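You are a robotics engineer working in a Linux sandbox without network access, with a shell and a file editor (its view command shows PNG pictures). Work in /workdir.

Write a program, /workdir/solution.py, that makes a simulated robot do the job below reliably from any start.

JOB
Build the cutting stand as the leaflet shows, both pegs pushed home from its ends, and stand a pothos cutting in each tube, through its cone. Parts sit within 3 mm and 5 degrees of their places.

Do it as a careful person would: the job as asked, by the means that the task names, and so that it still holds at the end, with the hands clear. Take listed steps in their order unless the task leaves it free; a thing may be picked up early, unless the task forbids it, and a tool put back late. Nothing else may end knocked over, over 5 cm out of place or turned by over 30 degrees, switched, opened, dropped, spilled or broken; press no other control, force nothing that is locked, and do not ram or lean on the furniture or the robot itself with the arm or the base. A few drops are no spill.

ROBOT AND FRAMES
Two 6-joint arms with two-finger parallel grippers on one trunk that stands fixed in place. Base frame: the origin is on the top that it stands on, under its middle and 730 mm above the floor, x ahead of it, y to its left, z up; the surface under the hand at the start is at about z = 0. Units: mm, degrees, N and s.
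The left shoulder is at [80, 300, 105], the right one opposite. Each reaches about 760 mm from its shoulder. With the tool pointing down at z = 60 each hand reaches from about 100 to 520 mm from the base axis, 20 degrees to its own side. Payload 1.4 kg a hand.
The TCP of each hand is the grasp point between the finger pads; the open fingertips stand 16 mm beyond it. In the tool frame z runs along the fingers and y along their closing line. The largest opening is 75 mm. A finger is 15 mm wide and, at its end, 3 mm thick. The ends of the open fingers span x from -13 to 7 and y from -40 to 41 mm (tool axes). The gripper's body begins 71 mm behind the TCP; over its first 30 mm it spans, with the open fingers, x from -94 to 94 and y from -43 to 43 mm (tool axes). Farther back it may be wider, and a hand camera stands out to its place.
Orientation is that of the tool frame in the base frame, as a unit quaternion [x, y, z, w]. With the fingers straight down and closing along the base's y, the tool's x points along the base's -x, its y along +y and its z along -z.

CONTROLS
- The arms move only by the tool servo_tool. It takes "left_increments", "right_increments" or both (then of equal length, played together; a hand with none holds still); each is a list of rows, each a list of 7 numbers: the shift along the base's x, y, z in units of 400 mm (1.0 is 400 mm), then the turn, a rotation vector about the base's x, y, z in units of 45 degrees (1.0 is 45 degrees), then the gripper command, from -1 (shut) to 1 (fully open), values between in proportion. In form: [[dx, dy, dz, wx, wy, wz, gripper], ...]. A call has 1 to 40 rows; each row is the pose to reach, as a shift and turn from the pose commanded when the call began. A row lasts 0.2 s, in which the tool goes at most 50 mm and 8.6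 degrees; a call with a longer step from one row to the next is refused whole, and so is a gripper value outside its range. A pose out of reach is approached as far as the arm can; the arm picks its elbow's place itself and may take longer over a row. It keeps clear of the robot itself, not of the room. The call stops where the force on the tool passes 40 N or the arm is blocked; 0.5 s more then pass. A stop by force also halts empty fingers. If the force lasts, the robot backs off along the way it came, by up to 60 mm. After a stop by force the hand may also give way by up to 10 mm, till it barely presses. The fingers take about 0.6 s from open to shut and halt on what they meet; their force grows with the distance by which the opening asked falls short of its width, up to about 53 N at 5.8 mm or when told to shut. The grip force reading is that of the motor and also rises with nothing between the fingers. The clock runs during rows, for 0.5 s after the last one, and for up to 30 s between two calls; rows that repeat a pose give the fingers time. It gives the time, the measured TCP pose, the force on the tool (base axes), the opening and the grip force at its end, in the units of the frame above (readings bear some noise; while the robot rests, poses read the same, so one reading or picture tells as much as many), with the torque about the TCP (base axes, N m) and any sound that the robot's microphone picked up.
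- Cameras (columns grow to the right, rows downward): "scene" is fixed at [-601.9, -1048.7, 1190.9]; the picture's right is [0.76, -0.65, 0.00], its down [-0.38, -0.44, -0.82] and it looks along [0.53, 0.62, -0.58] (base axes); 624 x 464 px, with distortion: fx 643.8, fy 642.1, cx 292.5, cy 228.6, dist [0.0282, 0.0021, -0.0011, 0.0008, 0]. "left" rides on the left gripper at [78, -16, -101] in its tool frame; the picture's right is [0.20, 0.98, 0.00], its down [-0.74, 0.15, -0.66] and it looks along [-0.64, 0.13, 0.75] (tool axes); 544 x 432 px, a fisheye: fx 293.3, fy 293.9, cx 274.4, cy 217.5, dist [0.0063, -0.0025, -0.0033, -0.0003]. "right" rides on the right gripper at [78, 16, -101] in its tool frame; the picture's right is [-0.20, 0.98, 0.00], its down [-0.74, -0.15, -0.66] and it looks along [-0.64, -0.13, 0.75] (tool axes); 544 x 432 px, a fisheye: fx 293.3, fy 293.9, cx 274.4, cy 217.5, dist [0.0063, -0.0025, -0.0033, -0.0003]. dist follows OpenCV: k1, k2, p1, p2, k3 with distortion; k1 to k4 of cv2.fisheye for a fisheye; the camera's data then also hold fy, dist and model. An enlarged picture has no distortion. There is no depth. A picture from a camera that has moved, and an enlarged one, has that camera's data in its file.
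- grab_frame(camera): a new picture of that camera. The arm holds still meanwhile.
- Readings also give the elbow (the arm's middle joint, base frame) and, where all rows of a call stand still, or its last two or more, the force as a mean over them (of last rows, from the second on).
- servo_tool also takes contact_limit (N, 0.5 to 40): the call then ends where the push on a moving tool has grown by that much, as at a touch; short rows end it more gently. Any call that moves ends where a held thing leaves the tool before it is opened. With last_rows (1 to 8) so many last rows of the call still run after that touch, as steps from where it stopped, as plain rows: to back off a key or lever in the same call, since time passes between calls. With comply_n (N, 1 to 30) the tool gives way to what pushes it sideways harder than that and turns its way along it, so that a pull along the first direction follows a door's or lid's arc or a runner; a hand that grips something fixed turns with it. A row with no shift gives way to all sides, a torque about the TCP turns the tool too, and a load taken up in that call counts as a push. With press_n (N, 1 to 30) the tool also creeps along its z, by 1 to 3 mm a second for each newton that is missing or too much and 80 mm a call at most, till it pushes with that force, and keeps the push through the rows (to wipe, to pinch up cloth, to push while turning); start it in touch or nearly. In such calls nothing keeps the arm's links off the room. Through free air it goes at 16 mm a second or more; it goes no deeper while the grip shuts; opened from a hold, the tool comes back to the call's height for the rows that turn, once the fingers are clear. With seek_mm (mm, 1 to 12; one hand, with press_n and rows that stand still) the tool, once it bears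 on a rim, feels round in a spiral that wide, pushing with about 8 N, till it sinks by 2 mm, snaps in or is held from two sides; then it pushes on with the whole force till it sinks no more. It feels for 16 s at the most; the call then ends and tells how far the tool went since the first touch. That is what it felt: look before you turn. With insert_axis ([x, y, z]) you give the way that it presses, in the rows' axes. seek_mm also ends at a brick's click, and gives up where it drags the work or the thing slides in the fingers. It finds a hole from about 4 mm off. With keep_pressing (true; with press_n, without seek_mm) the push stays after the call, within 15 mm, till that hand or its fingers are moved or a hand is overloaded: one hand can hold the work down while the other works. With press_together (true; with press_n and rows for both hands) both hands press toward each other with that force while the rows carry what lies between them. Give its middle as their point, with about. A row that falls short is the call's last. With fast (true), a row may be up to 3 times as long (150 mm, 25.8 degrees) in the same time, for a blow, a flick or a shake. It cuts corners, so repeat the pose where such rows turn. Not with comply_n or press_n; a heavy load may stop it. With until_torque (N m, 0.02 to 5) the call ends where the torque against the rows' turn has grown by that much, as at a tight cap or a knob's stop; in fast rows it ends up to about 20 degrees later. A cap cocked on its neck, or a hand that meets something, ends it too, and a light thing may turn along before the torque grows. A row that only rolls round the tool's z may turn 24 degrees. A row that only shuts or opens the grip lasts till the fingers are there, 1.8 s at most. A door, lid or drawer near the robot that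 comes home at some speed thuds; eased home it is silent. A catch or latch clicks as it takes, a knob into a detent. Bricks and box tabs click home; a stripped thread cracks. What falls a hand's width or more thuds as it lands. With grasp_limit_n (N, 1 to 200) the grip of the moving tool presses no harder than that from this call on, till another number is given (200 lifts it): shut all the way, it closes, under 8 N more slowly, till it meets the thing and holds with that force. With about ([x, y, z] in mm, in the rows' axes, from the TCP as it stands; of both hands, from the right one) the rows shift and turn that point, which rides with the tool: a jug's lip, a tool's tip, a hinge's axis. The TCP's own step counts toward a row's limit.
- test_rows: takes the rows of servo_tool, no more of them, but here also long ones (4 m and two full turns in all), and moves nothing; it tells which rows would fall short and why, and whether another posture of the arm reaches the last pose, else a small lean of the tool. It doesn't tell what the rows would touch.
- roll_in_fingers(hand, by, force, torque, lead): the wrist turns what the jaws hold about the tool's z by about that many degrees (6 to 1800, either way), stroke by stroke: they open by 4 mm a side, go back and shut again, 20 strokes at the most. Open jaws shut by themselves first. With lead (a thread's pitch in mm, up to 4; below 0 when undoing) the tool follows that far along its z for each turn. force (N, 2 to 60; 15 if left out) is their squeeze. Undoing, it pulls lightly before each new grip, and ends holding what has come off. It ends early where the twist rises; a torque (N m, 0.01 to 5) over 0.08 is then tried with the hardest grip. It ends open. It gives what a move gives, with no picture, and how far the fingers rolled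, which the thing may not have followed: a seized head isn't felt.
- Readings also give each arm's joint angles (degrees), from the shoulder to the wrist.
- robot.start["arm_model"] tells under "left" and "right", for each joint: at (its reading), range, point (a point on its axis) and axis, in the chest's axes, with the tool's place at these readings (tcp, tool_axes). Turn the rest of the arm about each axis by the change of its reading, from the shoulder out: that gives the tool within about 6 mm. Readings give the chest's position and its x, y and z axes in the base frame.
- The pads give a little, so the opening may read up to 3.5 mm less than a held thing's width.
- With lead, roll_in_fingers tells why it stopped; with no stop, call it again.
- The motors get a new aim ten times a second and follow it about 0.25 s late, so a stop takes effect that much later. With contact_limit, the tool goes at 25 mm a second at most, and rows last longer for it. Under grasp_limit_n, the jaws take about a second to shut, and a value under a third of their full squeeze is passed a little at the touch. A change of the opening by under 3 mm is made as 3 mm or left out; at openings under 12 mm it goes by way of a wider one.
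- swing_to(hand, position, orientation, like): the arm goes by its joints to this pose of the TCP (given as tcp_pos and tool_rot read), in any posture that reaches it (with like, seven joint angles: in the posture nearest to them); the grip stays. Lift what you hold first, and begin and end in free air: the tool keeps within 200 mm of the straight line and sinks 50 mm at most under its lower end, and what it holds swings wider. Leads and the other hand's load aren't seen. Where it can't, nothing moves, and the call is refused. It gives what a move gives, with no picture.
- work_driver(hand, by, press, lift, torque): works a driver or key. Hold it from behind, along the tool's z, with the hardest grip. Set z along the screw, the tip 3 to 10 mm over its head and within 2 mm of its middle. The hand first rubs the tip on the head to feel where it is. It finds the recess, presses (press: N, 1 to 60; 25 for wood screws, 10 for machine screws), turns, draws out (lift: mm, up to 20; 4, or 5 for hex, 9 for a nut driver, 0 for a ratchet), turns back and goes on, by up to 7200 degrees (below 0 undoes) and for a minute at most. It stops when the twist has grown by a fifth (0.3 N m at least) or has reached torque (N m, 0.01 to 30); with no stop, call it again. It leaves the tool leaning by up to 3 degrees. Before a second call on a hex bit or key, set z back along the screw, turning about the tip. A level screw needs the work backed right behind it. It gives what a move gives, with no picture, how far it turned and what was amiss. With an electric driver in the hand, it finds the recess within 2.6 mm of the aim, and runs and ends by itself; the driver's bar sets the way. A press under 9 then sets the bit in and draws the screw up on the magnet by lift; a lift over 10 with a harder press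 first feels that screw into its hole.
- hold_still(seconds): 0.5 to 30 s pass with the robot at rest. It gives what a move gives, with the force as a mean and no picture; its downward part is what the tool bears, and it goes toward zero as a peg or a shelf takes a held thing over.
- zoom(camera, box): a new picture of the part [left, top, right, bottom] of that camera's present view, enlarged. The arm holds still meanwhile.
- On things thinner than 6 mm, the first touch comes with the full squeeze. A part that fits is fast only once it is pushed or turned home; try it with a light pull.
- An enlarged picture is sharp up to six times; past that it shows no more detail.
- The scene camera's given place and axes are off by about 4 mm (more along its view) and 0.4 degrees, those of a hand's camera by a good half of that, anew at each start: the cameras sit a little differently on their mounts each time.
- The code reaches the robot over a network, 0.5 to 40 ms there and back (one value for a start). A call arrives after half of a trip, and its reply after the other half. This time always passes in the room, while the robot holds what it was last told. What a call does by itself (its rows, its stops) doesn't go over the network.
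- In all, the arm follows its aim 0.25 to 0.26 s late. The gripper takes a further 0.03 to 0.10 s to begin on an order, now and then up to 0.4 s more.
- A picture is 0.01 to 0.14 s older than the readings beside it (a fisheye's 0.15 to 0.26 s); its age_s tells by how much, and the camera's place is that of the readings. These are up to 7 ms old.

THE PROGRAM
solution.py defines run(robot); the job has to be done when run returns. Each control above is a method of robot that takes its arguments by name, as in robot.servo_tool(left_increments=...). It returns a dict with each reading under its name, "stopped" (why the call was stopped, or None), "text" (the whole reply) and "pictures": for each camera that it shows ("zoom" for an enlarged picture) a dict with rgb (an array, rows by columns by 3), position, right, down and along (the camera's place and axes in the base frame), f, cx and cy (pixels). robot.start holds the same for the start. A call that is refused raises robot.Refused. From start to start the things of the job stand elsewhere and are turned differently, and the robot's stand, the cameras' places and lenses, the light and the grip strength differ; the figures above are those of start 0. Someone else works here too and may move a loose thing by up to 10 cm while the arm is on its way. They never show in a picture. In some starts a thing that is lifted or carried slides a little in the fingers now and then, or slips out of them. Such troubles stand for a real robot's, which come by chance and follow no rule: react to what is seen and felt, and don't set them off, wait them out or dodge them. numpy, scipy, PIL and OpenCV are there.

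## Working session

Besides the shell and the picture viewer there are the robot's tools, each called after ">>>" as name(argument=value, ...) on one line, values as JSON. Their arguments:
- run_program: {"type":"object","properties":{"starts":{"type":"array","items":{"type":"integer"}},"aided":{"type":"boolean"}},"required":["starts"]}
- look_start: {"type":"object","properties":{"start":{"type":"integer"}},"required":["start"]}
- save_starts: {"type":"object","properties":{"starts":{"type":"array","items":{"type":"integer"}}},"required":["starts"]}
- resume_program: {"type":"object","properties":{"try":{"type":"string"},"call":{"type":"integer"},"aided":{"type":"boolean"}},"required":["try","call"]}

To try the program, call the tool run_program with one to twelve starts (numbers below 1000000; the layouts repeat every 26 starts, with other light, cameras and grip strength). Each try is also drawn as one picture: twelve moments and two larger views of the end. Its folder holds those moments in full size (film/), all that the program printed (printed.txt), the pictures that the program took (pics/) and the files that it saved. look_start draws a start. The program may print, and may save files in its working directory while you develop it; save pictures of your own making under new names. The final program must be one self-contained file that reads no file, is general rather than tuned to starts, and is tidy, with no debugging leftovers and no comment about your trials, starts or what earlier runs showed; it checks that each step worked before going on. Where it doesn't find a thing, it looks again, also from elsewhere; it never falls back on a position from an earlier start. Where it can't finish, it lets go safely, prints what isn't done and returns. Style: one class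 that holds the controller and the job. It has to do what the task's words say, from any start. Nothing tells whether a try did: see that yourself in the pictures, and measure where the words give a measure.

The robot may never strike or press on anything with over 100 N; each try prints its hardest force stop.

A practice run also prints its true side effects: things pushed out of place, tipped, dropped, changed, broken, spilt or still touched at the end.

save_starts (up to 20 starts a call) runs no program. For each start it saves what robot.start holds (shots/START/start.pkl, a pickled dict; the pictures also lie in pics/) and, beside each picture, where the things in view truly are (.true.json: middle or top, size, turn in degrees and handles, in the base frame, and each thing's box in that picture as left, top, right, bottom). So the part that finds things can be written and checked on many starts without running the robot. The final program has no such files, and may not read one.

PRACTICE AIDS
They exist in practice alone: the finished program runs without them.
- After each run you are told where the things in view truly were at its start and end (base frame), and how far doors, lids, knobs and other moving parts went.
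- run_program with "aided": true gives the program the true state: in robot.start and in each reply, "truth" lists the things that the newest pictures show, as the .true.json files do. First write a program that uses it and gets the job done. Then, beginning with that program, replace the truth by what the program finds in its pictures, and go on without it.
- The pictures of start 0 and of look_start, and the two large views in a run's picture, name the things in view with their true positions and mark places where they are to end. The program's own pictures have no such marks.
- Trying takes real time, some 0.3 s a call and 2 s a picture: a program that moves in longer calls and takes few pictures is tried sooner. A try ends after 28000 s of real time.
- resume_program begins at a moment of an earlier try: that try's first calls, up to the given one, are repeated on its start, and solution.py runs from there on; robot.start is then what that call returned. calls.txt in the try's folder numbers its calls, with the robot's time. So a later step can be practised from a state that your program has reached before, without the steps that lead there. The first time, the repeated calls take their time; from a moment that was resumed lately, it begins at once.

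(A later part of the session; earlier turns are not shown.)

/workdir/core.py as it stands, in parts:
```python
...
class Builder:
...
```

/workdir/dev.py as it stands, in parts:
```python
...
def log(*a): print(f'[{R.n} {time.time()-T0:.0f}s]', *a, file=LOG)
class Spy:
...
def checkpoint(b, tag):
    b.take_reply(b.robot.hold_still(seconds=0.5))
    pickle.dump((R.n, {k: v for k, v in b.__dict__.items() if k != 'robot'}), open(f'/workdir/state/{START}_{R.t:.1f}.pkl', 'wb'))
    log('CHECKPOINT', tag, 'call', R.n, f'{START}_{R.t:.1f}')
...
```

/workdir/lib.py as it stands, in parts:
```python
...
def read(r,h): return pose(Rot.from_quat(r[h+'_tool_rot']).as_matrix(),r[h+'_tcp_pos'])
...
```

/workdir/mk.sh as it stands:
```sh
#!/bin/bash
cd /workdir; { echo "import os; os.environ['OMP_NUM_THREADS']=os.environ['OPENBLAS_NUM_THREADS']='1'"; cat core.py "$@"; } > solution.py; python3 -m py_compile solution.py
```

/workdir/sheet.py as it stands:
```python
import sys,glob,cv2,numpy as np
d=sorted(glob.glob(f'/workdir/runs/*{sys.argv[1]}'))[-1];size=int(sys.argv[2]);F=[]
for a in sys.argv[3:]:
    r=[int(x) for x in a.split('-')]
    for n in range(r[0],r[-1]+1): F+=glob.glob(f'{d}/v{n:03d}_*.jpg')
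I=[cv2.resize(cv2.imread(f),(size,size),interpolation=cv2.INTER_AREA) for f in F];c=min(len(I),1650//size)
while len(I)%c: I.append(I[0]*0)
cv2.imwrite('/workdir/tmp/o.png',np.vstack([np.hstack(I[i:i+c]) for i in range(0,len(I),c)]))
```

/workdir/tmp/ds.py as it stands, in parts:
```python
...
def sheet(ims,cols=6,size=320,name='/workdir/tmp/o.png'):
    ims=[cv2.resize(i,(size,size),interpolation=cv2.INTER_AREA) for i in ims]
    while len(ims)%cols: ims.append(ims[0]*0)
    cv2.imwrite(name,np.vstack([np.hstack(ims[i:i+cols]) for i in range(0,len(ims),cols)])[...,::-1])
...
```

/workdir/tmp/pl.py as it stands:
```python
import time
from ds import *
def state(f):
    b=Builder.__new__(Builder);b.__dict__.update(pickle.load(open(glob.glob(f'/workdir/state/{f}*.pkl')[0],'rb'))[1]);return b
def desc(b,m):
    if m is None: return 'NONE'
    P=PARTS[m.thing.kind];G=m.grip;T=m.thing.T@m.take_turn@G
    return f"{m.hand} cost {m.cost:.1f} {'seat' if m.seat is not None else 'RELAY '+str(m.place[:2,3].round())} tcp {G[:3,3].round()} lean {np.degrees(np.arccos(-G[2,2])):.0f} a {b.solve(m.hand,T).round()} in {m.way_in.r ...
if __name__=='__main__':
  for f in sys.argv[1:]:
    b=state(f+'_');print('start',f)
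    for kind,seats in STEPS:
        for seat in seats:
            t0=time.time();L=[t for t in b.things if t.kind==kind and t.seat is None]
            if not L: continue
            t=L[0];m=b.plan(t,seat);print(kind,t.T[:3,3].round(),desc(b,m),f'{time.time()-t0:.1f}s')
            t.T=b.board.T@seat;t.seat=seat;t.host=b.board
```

>>> resume_program(try="013_start9", call=177)

```text
start 9: the program crashed; ended at 322 s after 0 calls; force stops 0; side effects: none; picture: runs/014_start9/film.png
truly, at the start (base frame, mm): walnut base board middle [408.0, -60.0, 12.0], turned -97.0 degrees; walnut rail middle [288.0, -50.0, 8.0], turned -90.0 degrees; walnut upright middle [515.0, -362.0, 64.0], turned -87.0 degrees; locking peg middle [499.0, 471.0, 9.0], turned 76.0 degrees; walnut upright middle [518.0, -422.0, 64.0], turned -87.0 degrees; locking peg middle [452.0, -335.0, 9.0], turned -79.0 degrees; brass name plate middle [521.0, -497.0, 28.0], turned -87.0 degrees; glass tube middle [412.0, 221.0, 53.0], turned -107.0 degrees; ceramic cone middle [181.0, -79.0, 15.0], turned -18.0 degrees; pothos cutting middle [637.0, 229.0, 4.0], turned 169.0 degrees; glass tube middle [346.0, 220.0, 53.0], turned -169.0 degrees; ceramic cone middle [414.0, -537.0, 15.0], turned -18.0 degrees; pothos cutting middle [625.0, 362.0, 15.0], turned 99.0 degrees; glass tube middle [428.0, 341.0, 53.0], turned 176.0 degrees; ceramic cone middle [155.0, -224.0, 15.0], turned 55.0 degrees; pothos cutting middle [324.0, 290.0, 15.0], turned 139.0 degrees
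truly, at the end (base frame, mm): walnut base board middle [408.0, -60.0, 12.0], turned -97.0 degrees; walnut rail middle [288.0, -50.0, 8.0], turned -90.0 degrees; walnut upright middle [515.0, -362.0, 64.0], turned -87.0 degrees; locking peg middle [499.0, 471.0, 9.0], turned 76.0 degrees; walnut upright middle [518.0, -422.0, 64.0], turned -87.0 degrees; locking peg middle [452.0, -335.0, 9.0], turned -79.0 degrees; brass name plate middle [521.0, -497.0, 28.0], turned -87.0 degrees; glass tube middle [412.0, 221.0, 53.0], turned -107.0 degrees; ceramic cone middle [181.0, -79.0, 15.0], turned -18.0 degrees; pothos cutting middle [637.0, 229.0, 4.0], turned 169.0 degrees; glass tube middle [346.0, 220.0, 53.0], turned -169.0 degrees; ceramic cone middle [414.0, -537.0, 15.0], turned -18.0 degrees; pothos cutting middle [625.0, 362.0, 15.0], turned 99.0 degrees; glass tube middle [428.0, 341.0, 53.0], turned 176.0 degrees; ceramic cone middle [155.0, -224.0, 15.0], turned 55.0 degrees; pothos cutting middle [324.0, 290.0, 15.0], turned 139.0 degrees
Traceback (most recent call last):
  File "solution.py", line 1513, in run
    b = begin(robot)
  File "solution.py", line 1498, in begin
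    R = Spy(robot); b = Builder(R)
                        ~~~~~~~^^^
  File "solution.py", line 781, in __init__
    arm.mount = inverse(frames(arm.nominal, arm.read)[-1]) @ camera_pose(self.lenses[hand])
                                                                         ~~~~~~~~~~~^^^^^^
KeyError: 'left'
```

```bash
cd /workdir && python3 - <<'E'
s=open('dev.py').read()
s=s.replace("R = Spy(robot); b = Builder(R)\n    if robot.start['time_s'] > 1:\n","R = Spy(robot)\n    if robot.start['time_s'] < 1: return Builder(R)\n    else:\n        b = Builder.__new__(Builder); b.robot = R\n")
open('dev.py','w').write(s)
E
grep -n -A8 "^def begin" dev.py | cut -c1-200; ./mk.sh dev.py dev_x.py
```

```text
63:def begin(robot):
64-    global R
65-    R = Spy(robot)
66-    if robot.start['time_s'] < 1: return Builder(R)
67-    else:
68-        b = Builder.__new__(Builder); b.robot = R
69-        f = min(glob.glob(f'/workdir/state/{START}_*.pkl'), key=lambda f: abs(float(f[:-4].split('_')[-1]) - R.t))
70-        R.n, d = pickle.load(open(f, 'rb')); b.__dict__.update(d); b.room = POLE + moved(WALL, shift(x=max(705, corners(b.solids(b.things))[:, 0].max()))); log('resumed', f, R.t)
71-    return b
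```

>>> resume_program(try="013_start9", call=177)

```text
start 9: the program ran to its end; ended at 843 s after 161 calls; force stops 1, the hardest at 48 N; side effects: pc post0 is still touched; picture: runs/015_start9/film.png
truly, at the start (base frame, mm): walnut base board middle [408.0, -60.0, 12.0], turned -97.0 degrees; walnut rail middle [288.0, -50.0, 8.0], turned -90.0 degrees; walnut upright middle [515.0, -362.0, 64.0], turned -87.0 degrees; locking peg middle [499.0, 471.0, 9.0], turned 76.0 degrees; walnut upright middle [518.0, -422.0, 64.0], turned -87.0 degrees; locking peg middle [452.0, -335.0, 9.0], turned -79.0 degrees; brass name plate middle [521.0, -497.0, 28.0], turned -87.0 degrees; glass tube middle [412.0, 221.0, 53.0], turned -107.0 degrees; ceramic cone middle [181.0, -79.0, 15.0], turned -18.0 degrees; pothos cutting middle [637.0, 229.0, 4.0], turned 169.0 degrees; glass tube middle [346.0, 220.0, 53.0], turned -169.0 degrees; ceramic cone middle [414.0, -537.0, 15.0], turned -18.0 degrees; pothos cutting middle [625.0, 362.0, 15.0], turned 99.0 degrees; glass tube middle [428.0, 341.0, 53.0], turned 176.0 degrees; ceramic cone middle [155.0, -224.0, 15.0], turned 55.0 degrees; pothos cutting middle [324.0, 290.0, 15.0], turned 139.0 degrees
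truly, at the end (base frame, mm): walnut base board middle [400.0, -61.0, 12.0], turned -92.0 degrees; walnut rail middle [325.0, -36.0, 8.0], turned -92.0 degrees; walnut upright middle [386.0, -234.0, 93.0], turned -93.0 degrees; locking peg middle [499.0, 471.0, 9.0], turned 76.0 degrees; walnut upright middle [517.0, -422.0, 64.0], turned -87.0 degrees; locking peg middle [452.0, -335.0, 9.0], turned -79.0 degrees; brass name plate middle [521.0, -497.0, 28.0], turned -87.0 degrees; glass tube middle [412.0, 221.0, 53.0], turned -107.0 degrees; ceramic cone middle [181.0, -79.0, 15.0], turned -18.0 degrees; pothos cutting middle [637.0, 229.0, 4.0], turned 169.0 degrees; glass tube middle [346.0, 220.0, 53.0], turned -169.0 degrees; ceramic cone middle [414.0, -537.0, 15.0], turned -18.0 degrees; pothos cutting middle [625.0, 362.0, 15.0], turned 99.0 degrees; glass tube middle [428.0, 341.0, 53.0], turned 176.0 degrees; ceramic cone middle [155.0, -224.0, 15.0], turned 55.0 degrees; pothos cutting middle [324.0, 290.0, 15.0], turned 138.0 degrees
```

```bash
cd /workdir && grep -v "settle" runs/015_start9/log.txt | cut -c1-330 | head -90; python3 sheet.py 015_start9 400 1-4
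```

```text
[177 14s] resumed /workdir/state/9_322.4.pkl 322.4
[177 14s] plan upright6 (513.6,-360.1,6.1 yaw -87.4 tilt 0.1) right cost 3.2 seat tcp [ 0.  0. 66.] lean 50 a [-10.  13. 116.   3. -10.  -9.] in [-0.8 -0.   0.6] out [0. 0. 1.]
[178 15s] set_fingers right 36 -> 36.0 force 0.0
[181 21s] locate upright 1 pic 1 share 0.94 n 252 moved [-0.7 -1.4  1.3  0.4  0.1  0. ] (512.1,-359.5,7.4 yaw -87.3 tilt 0.4)
[187 29s] set_fingers right 0 -> 13.2 force 51.1
[190 35s] CHECKPOINT over call 190 9_356.1
[192 40s] held pic 2 share 0.85 n 176 slid [ 0.3  0.5  0.4  0.1 -0.2 -0.2]
[193 41s] locate stand 1 pic 3 share 1.00 n 334 moved [-0.5 -0.3  0.8 -0.   0.  -0. ] (406.4,-58.9,0.8 yaw -96.8 tilt 0.0)
[199 61s] RESULT own 11 [ 0. -0.] [-0.2 -0.1 12.4  0.2  0.  -0. ] [0.7, 0.8, 0.0]
[200 65s] RESULT own 3 [ 0. -0.] [-0.4 -0.1  4.  -0.1  0.2  0. ] [-0.7, -0.4, -1.6]
[201 70s] RESULT own -6 [ 0. -0.] [ 0.4  0.7  0.9  0.6  0.  -0.1] [-2.2, -0.9, 3.4]
[204 77s] held pic 4 share 0.88 n 182 slid [-0.  -0.  -0.  -0.   1.   0.3]
[205 78s] locate stand 1 pic 5 share 1.00 n 344 moved [ 0.9  0.5 -0.2 -0.1  0.  -0. ] (406.8,-59.9,0.6 yaw -96.8 tilt 0.1)
[211 116s] REPLY servo_tool {'press_n': 10, 'seek_mm': 4, 'insert_axis': [0, 0, -1]} None ['the right tool went since the first touch: [0.6, -0.2, -1.2]']
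[211 116s] RESULT seek [-0.  0.] [-2.5 17.4 13.8  9.1  0.7 -2.7] [0.7, -3.0, 7.1]
[214 124s] held pic 6 share 0.88 n 188 slid [-0.4  0.  -1.6 -0.   6.6 -0.2]
[215 125s] locate stand 1 pic 7 share 0.99 n 301 moved [-2.1 -3.6 -0.3 -0.2  0.1  0. ] (403.5,-57.4,0.3 yaw -96.8 tilt 0.3)
[221 150s] RESULT own 11 [-0. -0.] [ 1.2 -3.2  7.8 -0.7 -0.3 -0.1] [-0.1, 0.6, -1.8]
[222 155s] RESULT own 3 [-0. -0.] [ 1.5 -3.6  2.  -0.6 -0.4 -0.1] [-2.4, 0.1, 3.3]
[223 160s] RESULT own -6 [-0. -0.] [ 2.4  1.3  0.7  1.1 -0.4 -0.6] [-5.5, -0.8, 5.1]
[226 167s] held pic 8 share 0.88 n 178 slid [-1.   0.  -0.5  0.1 -0.6 -0. ]
[227 168s] locate stand 1 pic 9 share 0.99 n 374 moved [ 1.3  0.3  0.3  0.2 -0.1 -0.7] (403.7,-58.7,0.6 yaw -97.4 tilt 0.2)
[233 206s] REPLY servo_tool {'press_n': 10, 'seek_mm': 4, 'insert_axis': [0, 0, -1]} None ['the right tool went since the first touch: [4.5, 6.0, -1.5]']
[233 206s] RESULT seek [ 0. -0.] [-11.8  16.6  15.1  11.    3.2  -2.4] [-0.3, -0.5, 7.7]
[236 215s] held pic 10 share 0.78 n 161 slid [-1.   0.  -3.  -0.1  5.5 -0.4]
[237 216s] locate stand 1 pic 11 share 0.99 n 290 moved [ 0.8 -1.1 -1.4 -0.2 -0.1  0.1] (402.5,-59.4,-0.8 yaw -97.4 tilt 0.4)
[243 243s] RESULT own 11 [-0.3 -1.5] [ 1.6  1.9 16.1  0.7  0.  -0. ] [-0.9, 0.6, 3.0]
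[246 250s] held pic 12 share 0.83 n 170 slid [0.1 0.  0.3 0.2 2.5 0.4]
[247 251s] locate stand 1 pic 13 share 0.98 n 322 moved [-0.5  0.3  1.   0.2  0.  -0.2] (402.9,-58.9,0.2 yaw -97.6 tilt 0.2)
[253 299s] REPLY servo_tool {'press_n': 10, 'seek_mm': 4, 'insert_axis': [0, 0, -1]} None ['the right tool went since the first touch: [-11.3, -2.5, -2.9]']
[253 299s] RESULT seek [ 1.3 -0.7] [ 0.1 -0.8  1.6  8.4  3.   1.6] [4.9, -2.6, 5.4]
[256 309s] held pic 14 share 0.89 n 150 slid [ 0.6 -0.   1.2  0.3  4.7  0.3]
[257 310s] locate stand 1 pic 15 share 0.69 n 246 moved [-1.2 -1.   0.2 -0.  -0.5 -1.3] (402.0,-57.5,0.4 yaw -98.8 tilt 0.6)
[263 335s] RESULT own 11 [ 2.  -2.3] [-1.5  5.4 14.9  0.8  0.8  0.1] [0.7, 0.1, -0.4]
[264 340s] RESULT own 3 [ 2.  -2.3] [-2.9  9.4 14.2  2.1  1.5 -0.2] [-0.9, 0.7, 0.6]
[267 346s] held pic 16 share 0.94 n 199 slid [ 0.5  0.  -0.9 -0.6 -0.7 -0.4]
[268 347s] locate stand 1 pic 17 share 0.99 n 334 moved [  3.9 -13.   -0.1   0.1   0.5   3.7] (388.6,-59.4,0.4 yaw -95.2 tilt 0.2)
[274 391s] REPLY servo_tool {'press_n': 10, 'seek_mm': 4, 'insert_axis': [0, 0, -1]} None ['the right tool went since the first touch: [6.8, 11.5, -0.8]']
[274 391s] RESULT seek [ 2.6 -1.4] [-20.4  24.4  13.9   5.9   5.8   4.6] [1.4, 2.5, 6.2]
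[277 400s] held pic 18 share 0.92 n 183 slid [-0.4 -0.1  0.4  0.   6.4  0.4]
[278 401s] locate stand 1 pic 19 share 0.94 n 309 moved [ 2.6  0.1 -1.6 -0.2 -0.2 -0.2] (388.4,-62.0,-1.2 yaw -95.3 tilt 0.4)
[284 428s] RESULT own 11 [0. 0.] [ 3.2  1.2 15.9  0.4 -0.7 -0.5] [-1.8, -2.7, 9.9]
[285 435s] RESULT own 3 [0. 0.] [ 2.1  6.5 16.9  2.  -0.5 -0.5] [-7.7, -2.8, 17.1]
[288 442s] held pic 20 share 0.87 n 177 slid [-1.3  0.1 -2.1  0.2  1.2 -0.3]
[289 443s] locate stand 1 pic 21 share 0.99 n 294 moved [-1.4  0.7  1.4  0.1  0.1 -0.3] (389.2,-60.7,0.2 yaw -95.6 tilt 0.3)
[295 494s] REPLY servo_tool {'press_n': 10, 'seek_mm': 4, 'insert_axis': [0, 0, -1]} None ['the right tool went since the first touch: [8.0, 12.4, -1.8]']
[295 494s] RESULT seek [-0.  0.] [-16.4  11.7  14.8   2.    1.8   1.3] [-0.1, -1.1, 5.2]
[298 504s] held pic 22 share 0.88 n 183 slid [ 1.8 -0.1  1.8  0.   3.1  0.2]
[299 505s] locate stand 1 pic 23 share 1.00 n 298 moved [-0.3 -0.2 -1.  -0.1  0.1  1.2] (389.1,-60.4,-0.7 yaw -94.4 tilt 0.3)
[305 537s] RESULT own 11 [-0.  0.] [-0.2 -3.6  7.3 -1.2 -0.6  0.4] [-6.2, -1.5, 11.2]
[306 543s] RESULT own 3 [-0.  0.] [ 1.5  2.1 12.1  1.2 -0.9  0.1] [-11.8, -2.6, 18.1]
[309 551s] held pic 24 share 0.88 n 180 slid [-1.4  0.1 -0.9  0.  -0.6 -0. ]
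[310 552s] locate stand 1 pic 25 share 0.99 n 294 moved [ 0.4  0.8  0.9  0.1 -0.  -0.6] (389.8,-60.9,0.1 yaw -95.1 tilt 0.2)
[316 593s] REPLY servo_tool {'press_n': 10, 'seek_mm': 4, 'insert_axis': [0, 0, -1]} None ['the right tool went since the first touch: [-12.2, -1.6, 3.1]']
[316 593s] RESULT seek [0. 0.] [-2.5 -5.2 18.3  4.3  2.1  3.8] [2.9, 0.1, 0.7]
[319 603s] held pic 26 share 0.88 n 185 slid [ 0.5  0.  -0.5  0.   0.2 -0.1]
[320 604s] locate stand 1 pic 27 share 1.00 n 289 moved [-1.   0.6  0.3  0.1  0.   0.8] (390.5,-59.9,0.4 yaw -94.3 tilt 0.1)
[326 627s] RESULT own 11 [1.5 0.1] [-0.2  4.1 15.2  0.7  0.2 -0.4] [-2.6, 0.0, 2.5]
[327 633s] RESULT own 3 [1.5 0.1] [-1.1  6.2 12.7  1.6  0.5 -0.4] [-3.9, -1.9, 7.7]
[330 639s] held pic 28 share 0.86 n 179 slid [ 0.1 -0.   0.2 -0.1  1.2 -0.1]
[331 640s] locate stand 1 pic 29 share 0.98 n 302 moved [-0.8  2.2  0.  -0.1 -0.   0.8] (392.8,-59.2,0.4 yaw -93.5 tilt 0.2)
[337 672s] REPLY servo_tool {'press_n': 10, 'seek_mm': 4, 'insert_axis': [0, 0, -1]} stopped in row 2 (right hand): the force on the tool passed its limit at 48 N (the readings are from after the stop); the commanded pose is now the measured one ['the right tool went since the first touch: [-1.8, -1.0, 3.6]', 'stops so far: 1, t
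[337 672s] RESULT seek [ 0.7 -1.3] [-2.2  7.3 22.6  5.2  2.6  0.3] [0.8, -0.9, -0.1]
```

View /workdir/tmp/o.png

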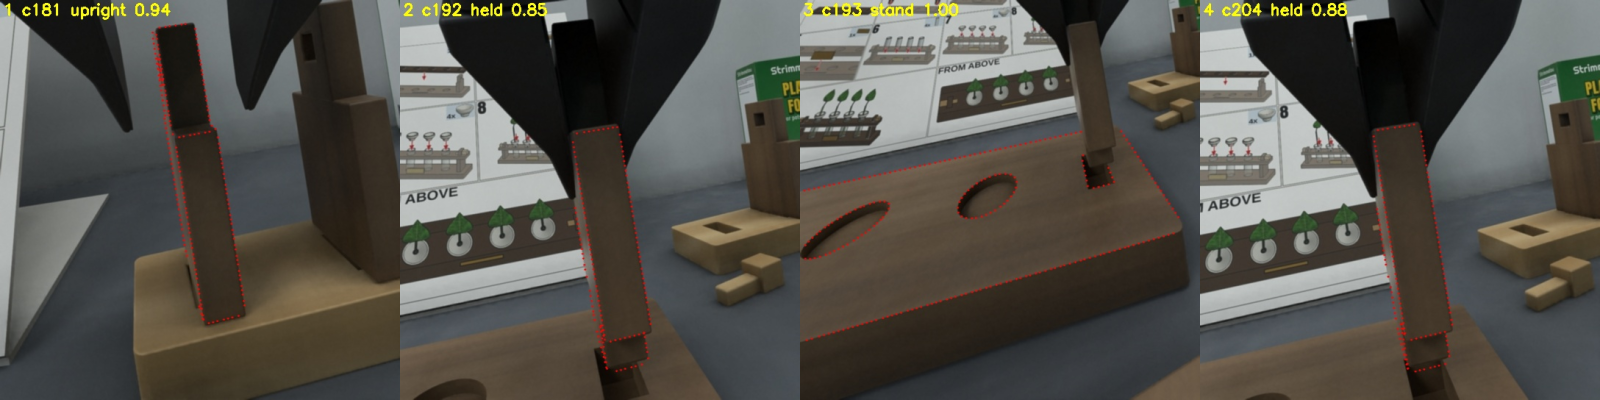

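```bash
cd /workdir && grep "settle" runs/015_start9/log.txt | cut -c1-120 | head -22; python3 sheet.py 015_start9 330 5 7 9 15 17
```

```text
[180 20s] settle False [-0.8  1.4 -0.6] rot [0.1 0.1 0.2]
[184 25s] settle True [ 1.1 -0.8 -0.1] rot [ 0.  -0.2  0.1]
[186 28s] settle True [0.3 0.5 0. ] rot [ 0. -0. -0.]
[191 39s] settle False [-2.9 -0.3 -1.4] rot [-0.4  0.7  0.3]
[198 57s] settle True [-0.2  0.1  0.1] rot [-0.3 -0.   0.2]
[203 76s] settle False [ 1.1 -0.3  0.1] rot [ 0.1 -0.1  0.1]
[210 94s] settle True [-0.3 -0.2  0.3] rot [-0.   0.1 -0. ]
[213 124s] settle False [-11.2   4.3 -16.4] rot [0.4 4.1 1.3]
[220 146s] settle False [-3.8  0.1 -3.6] rot [-0.   0.9  0.2]
[225 166s] settle False [-6.   0.1 -8.4] rot [-0.5  1.9  0.5]
[232 184s] settle False [-1.2 -0.1 -1.1] rot [-0.1  0.3  0.2]
[235 214s] settle False [ -7.2   4.5 -14.9] rot [0.8 3.1 1.4]
[242 238s] settle False [-3.5  0.  -3.4] rot [-0.1  0.8  0.3]
[245 249s] settle False [ -8.   -7.  -10.9] rot [-2.1  2.7 -0.7]
[252 270s] settle False [-2.8 -1.3 -3.8] rot [-0.3  0.9  0.2]
[255 308s] settle False [-17.4  -3.4 -22.9] rot [-1.8  5.7  1. ]
[262 331s] settle False [4.6 3.8 6.4] rot [ 1.1 -1.4 -0. ]
[266 346s] settle False [1.4 1.3 1.3] rot [ 0.3 -0.5  0.2]
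[273 365s] settle False [-0.5 -0.2 -1.1] rot [-0.1  0.   0. ]
[276 399s] settle False [ -8.8  -1.6 -17.4] rot [-0.1  3.8  0.4]
[283 422s] settle False [-3.6 -6.2 -3.5] rot [-1.2  0.7 -0.8]
[287 441s] settle False [ -7.8  -4.9 -13.8] rot [-1.9  3.2 -0.2]
```

View /workdir/runs/015_start9/film.png

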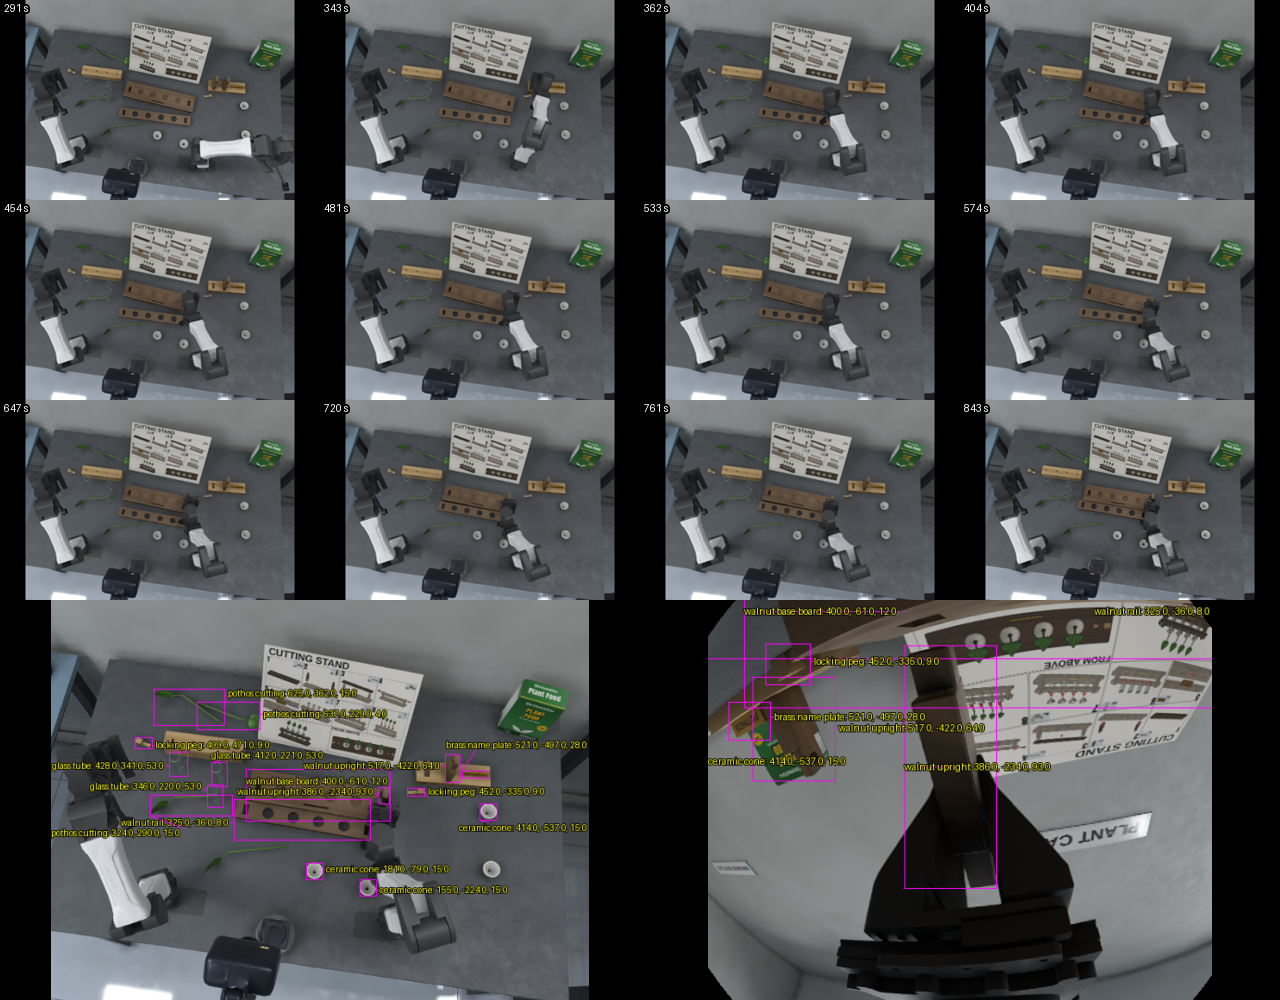

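```bash
cd /workdir && ls && wc -l core.py dev.py dev_x.py
```

```text
__pycache__
core.py
dev.py
dev_collect.py
dev_probe.py
dev_s.py
dev_x.py
lib.py
mk.sh
pics
runs
sheet.py
shots
solution.py
start0
state
tmp
vis.py
 1432 core.py
   80 dev.py
   27 dev_x.py
 1539 total
```

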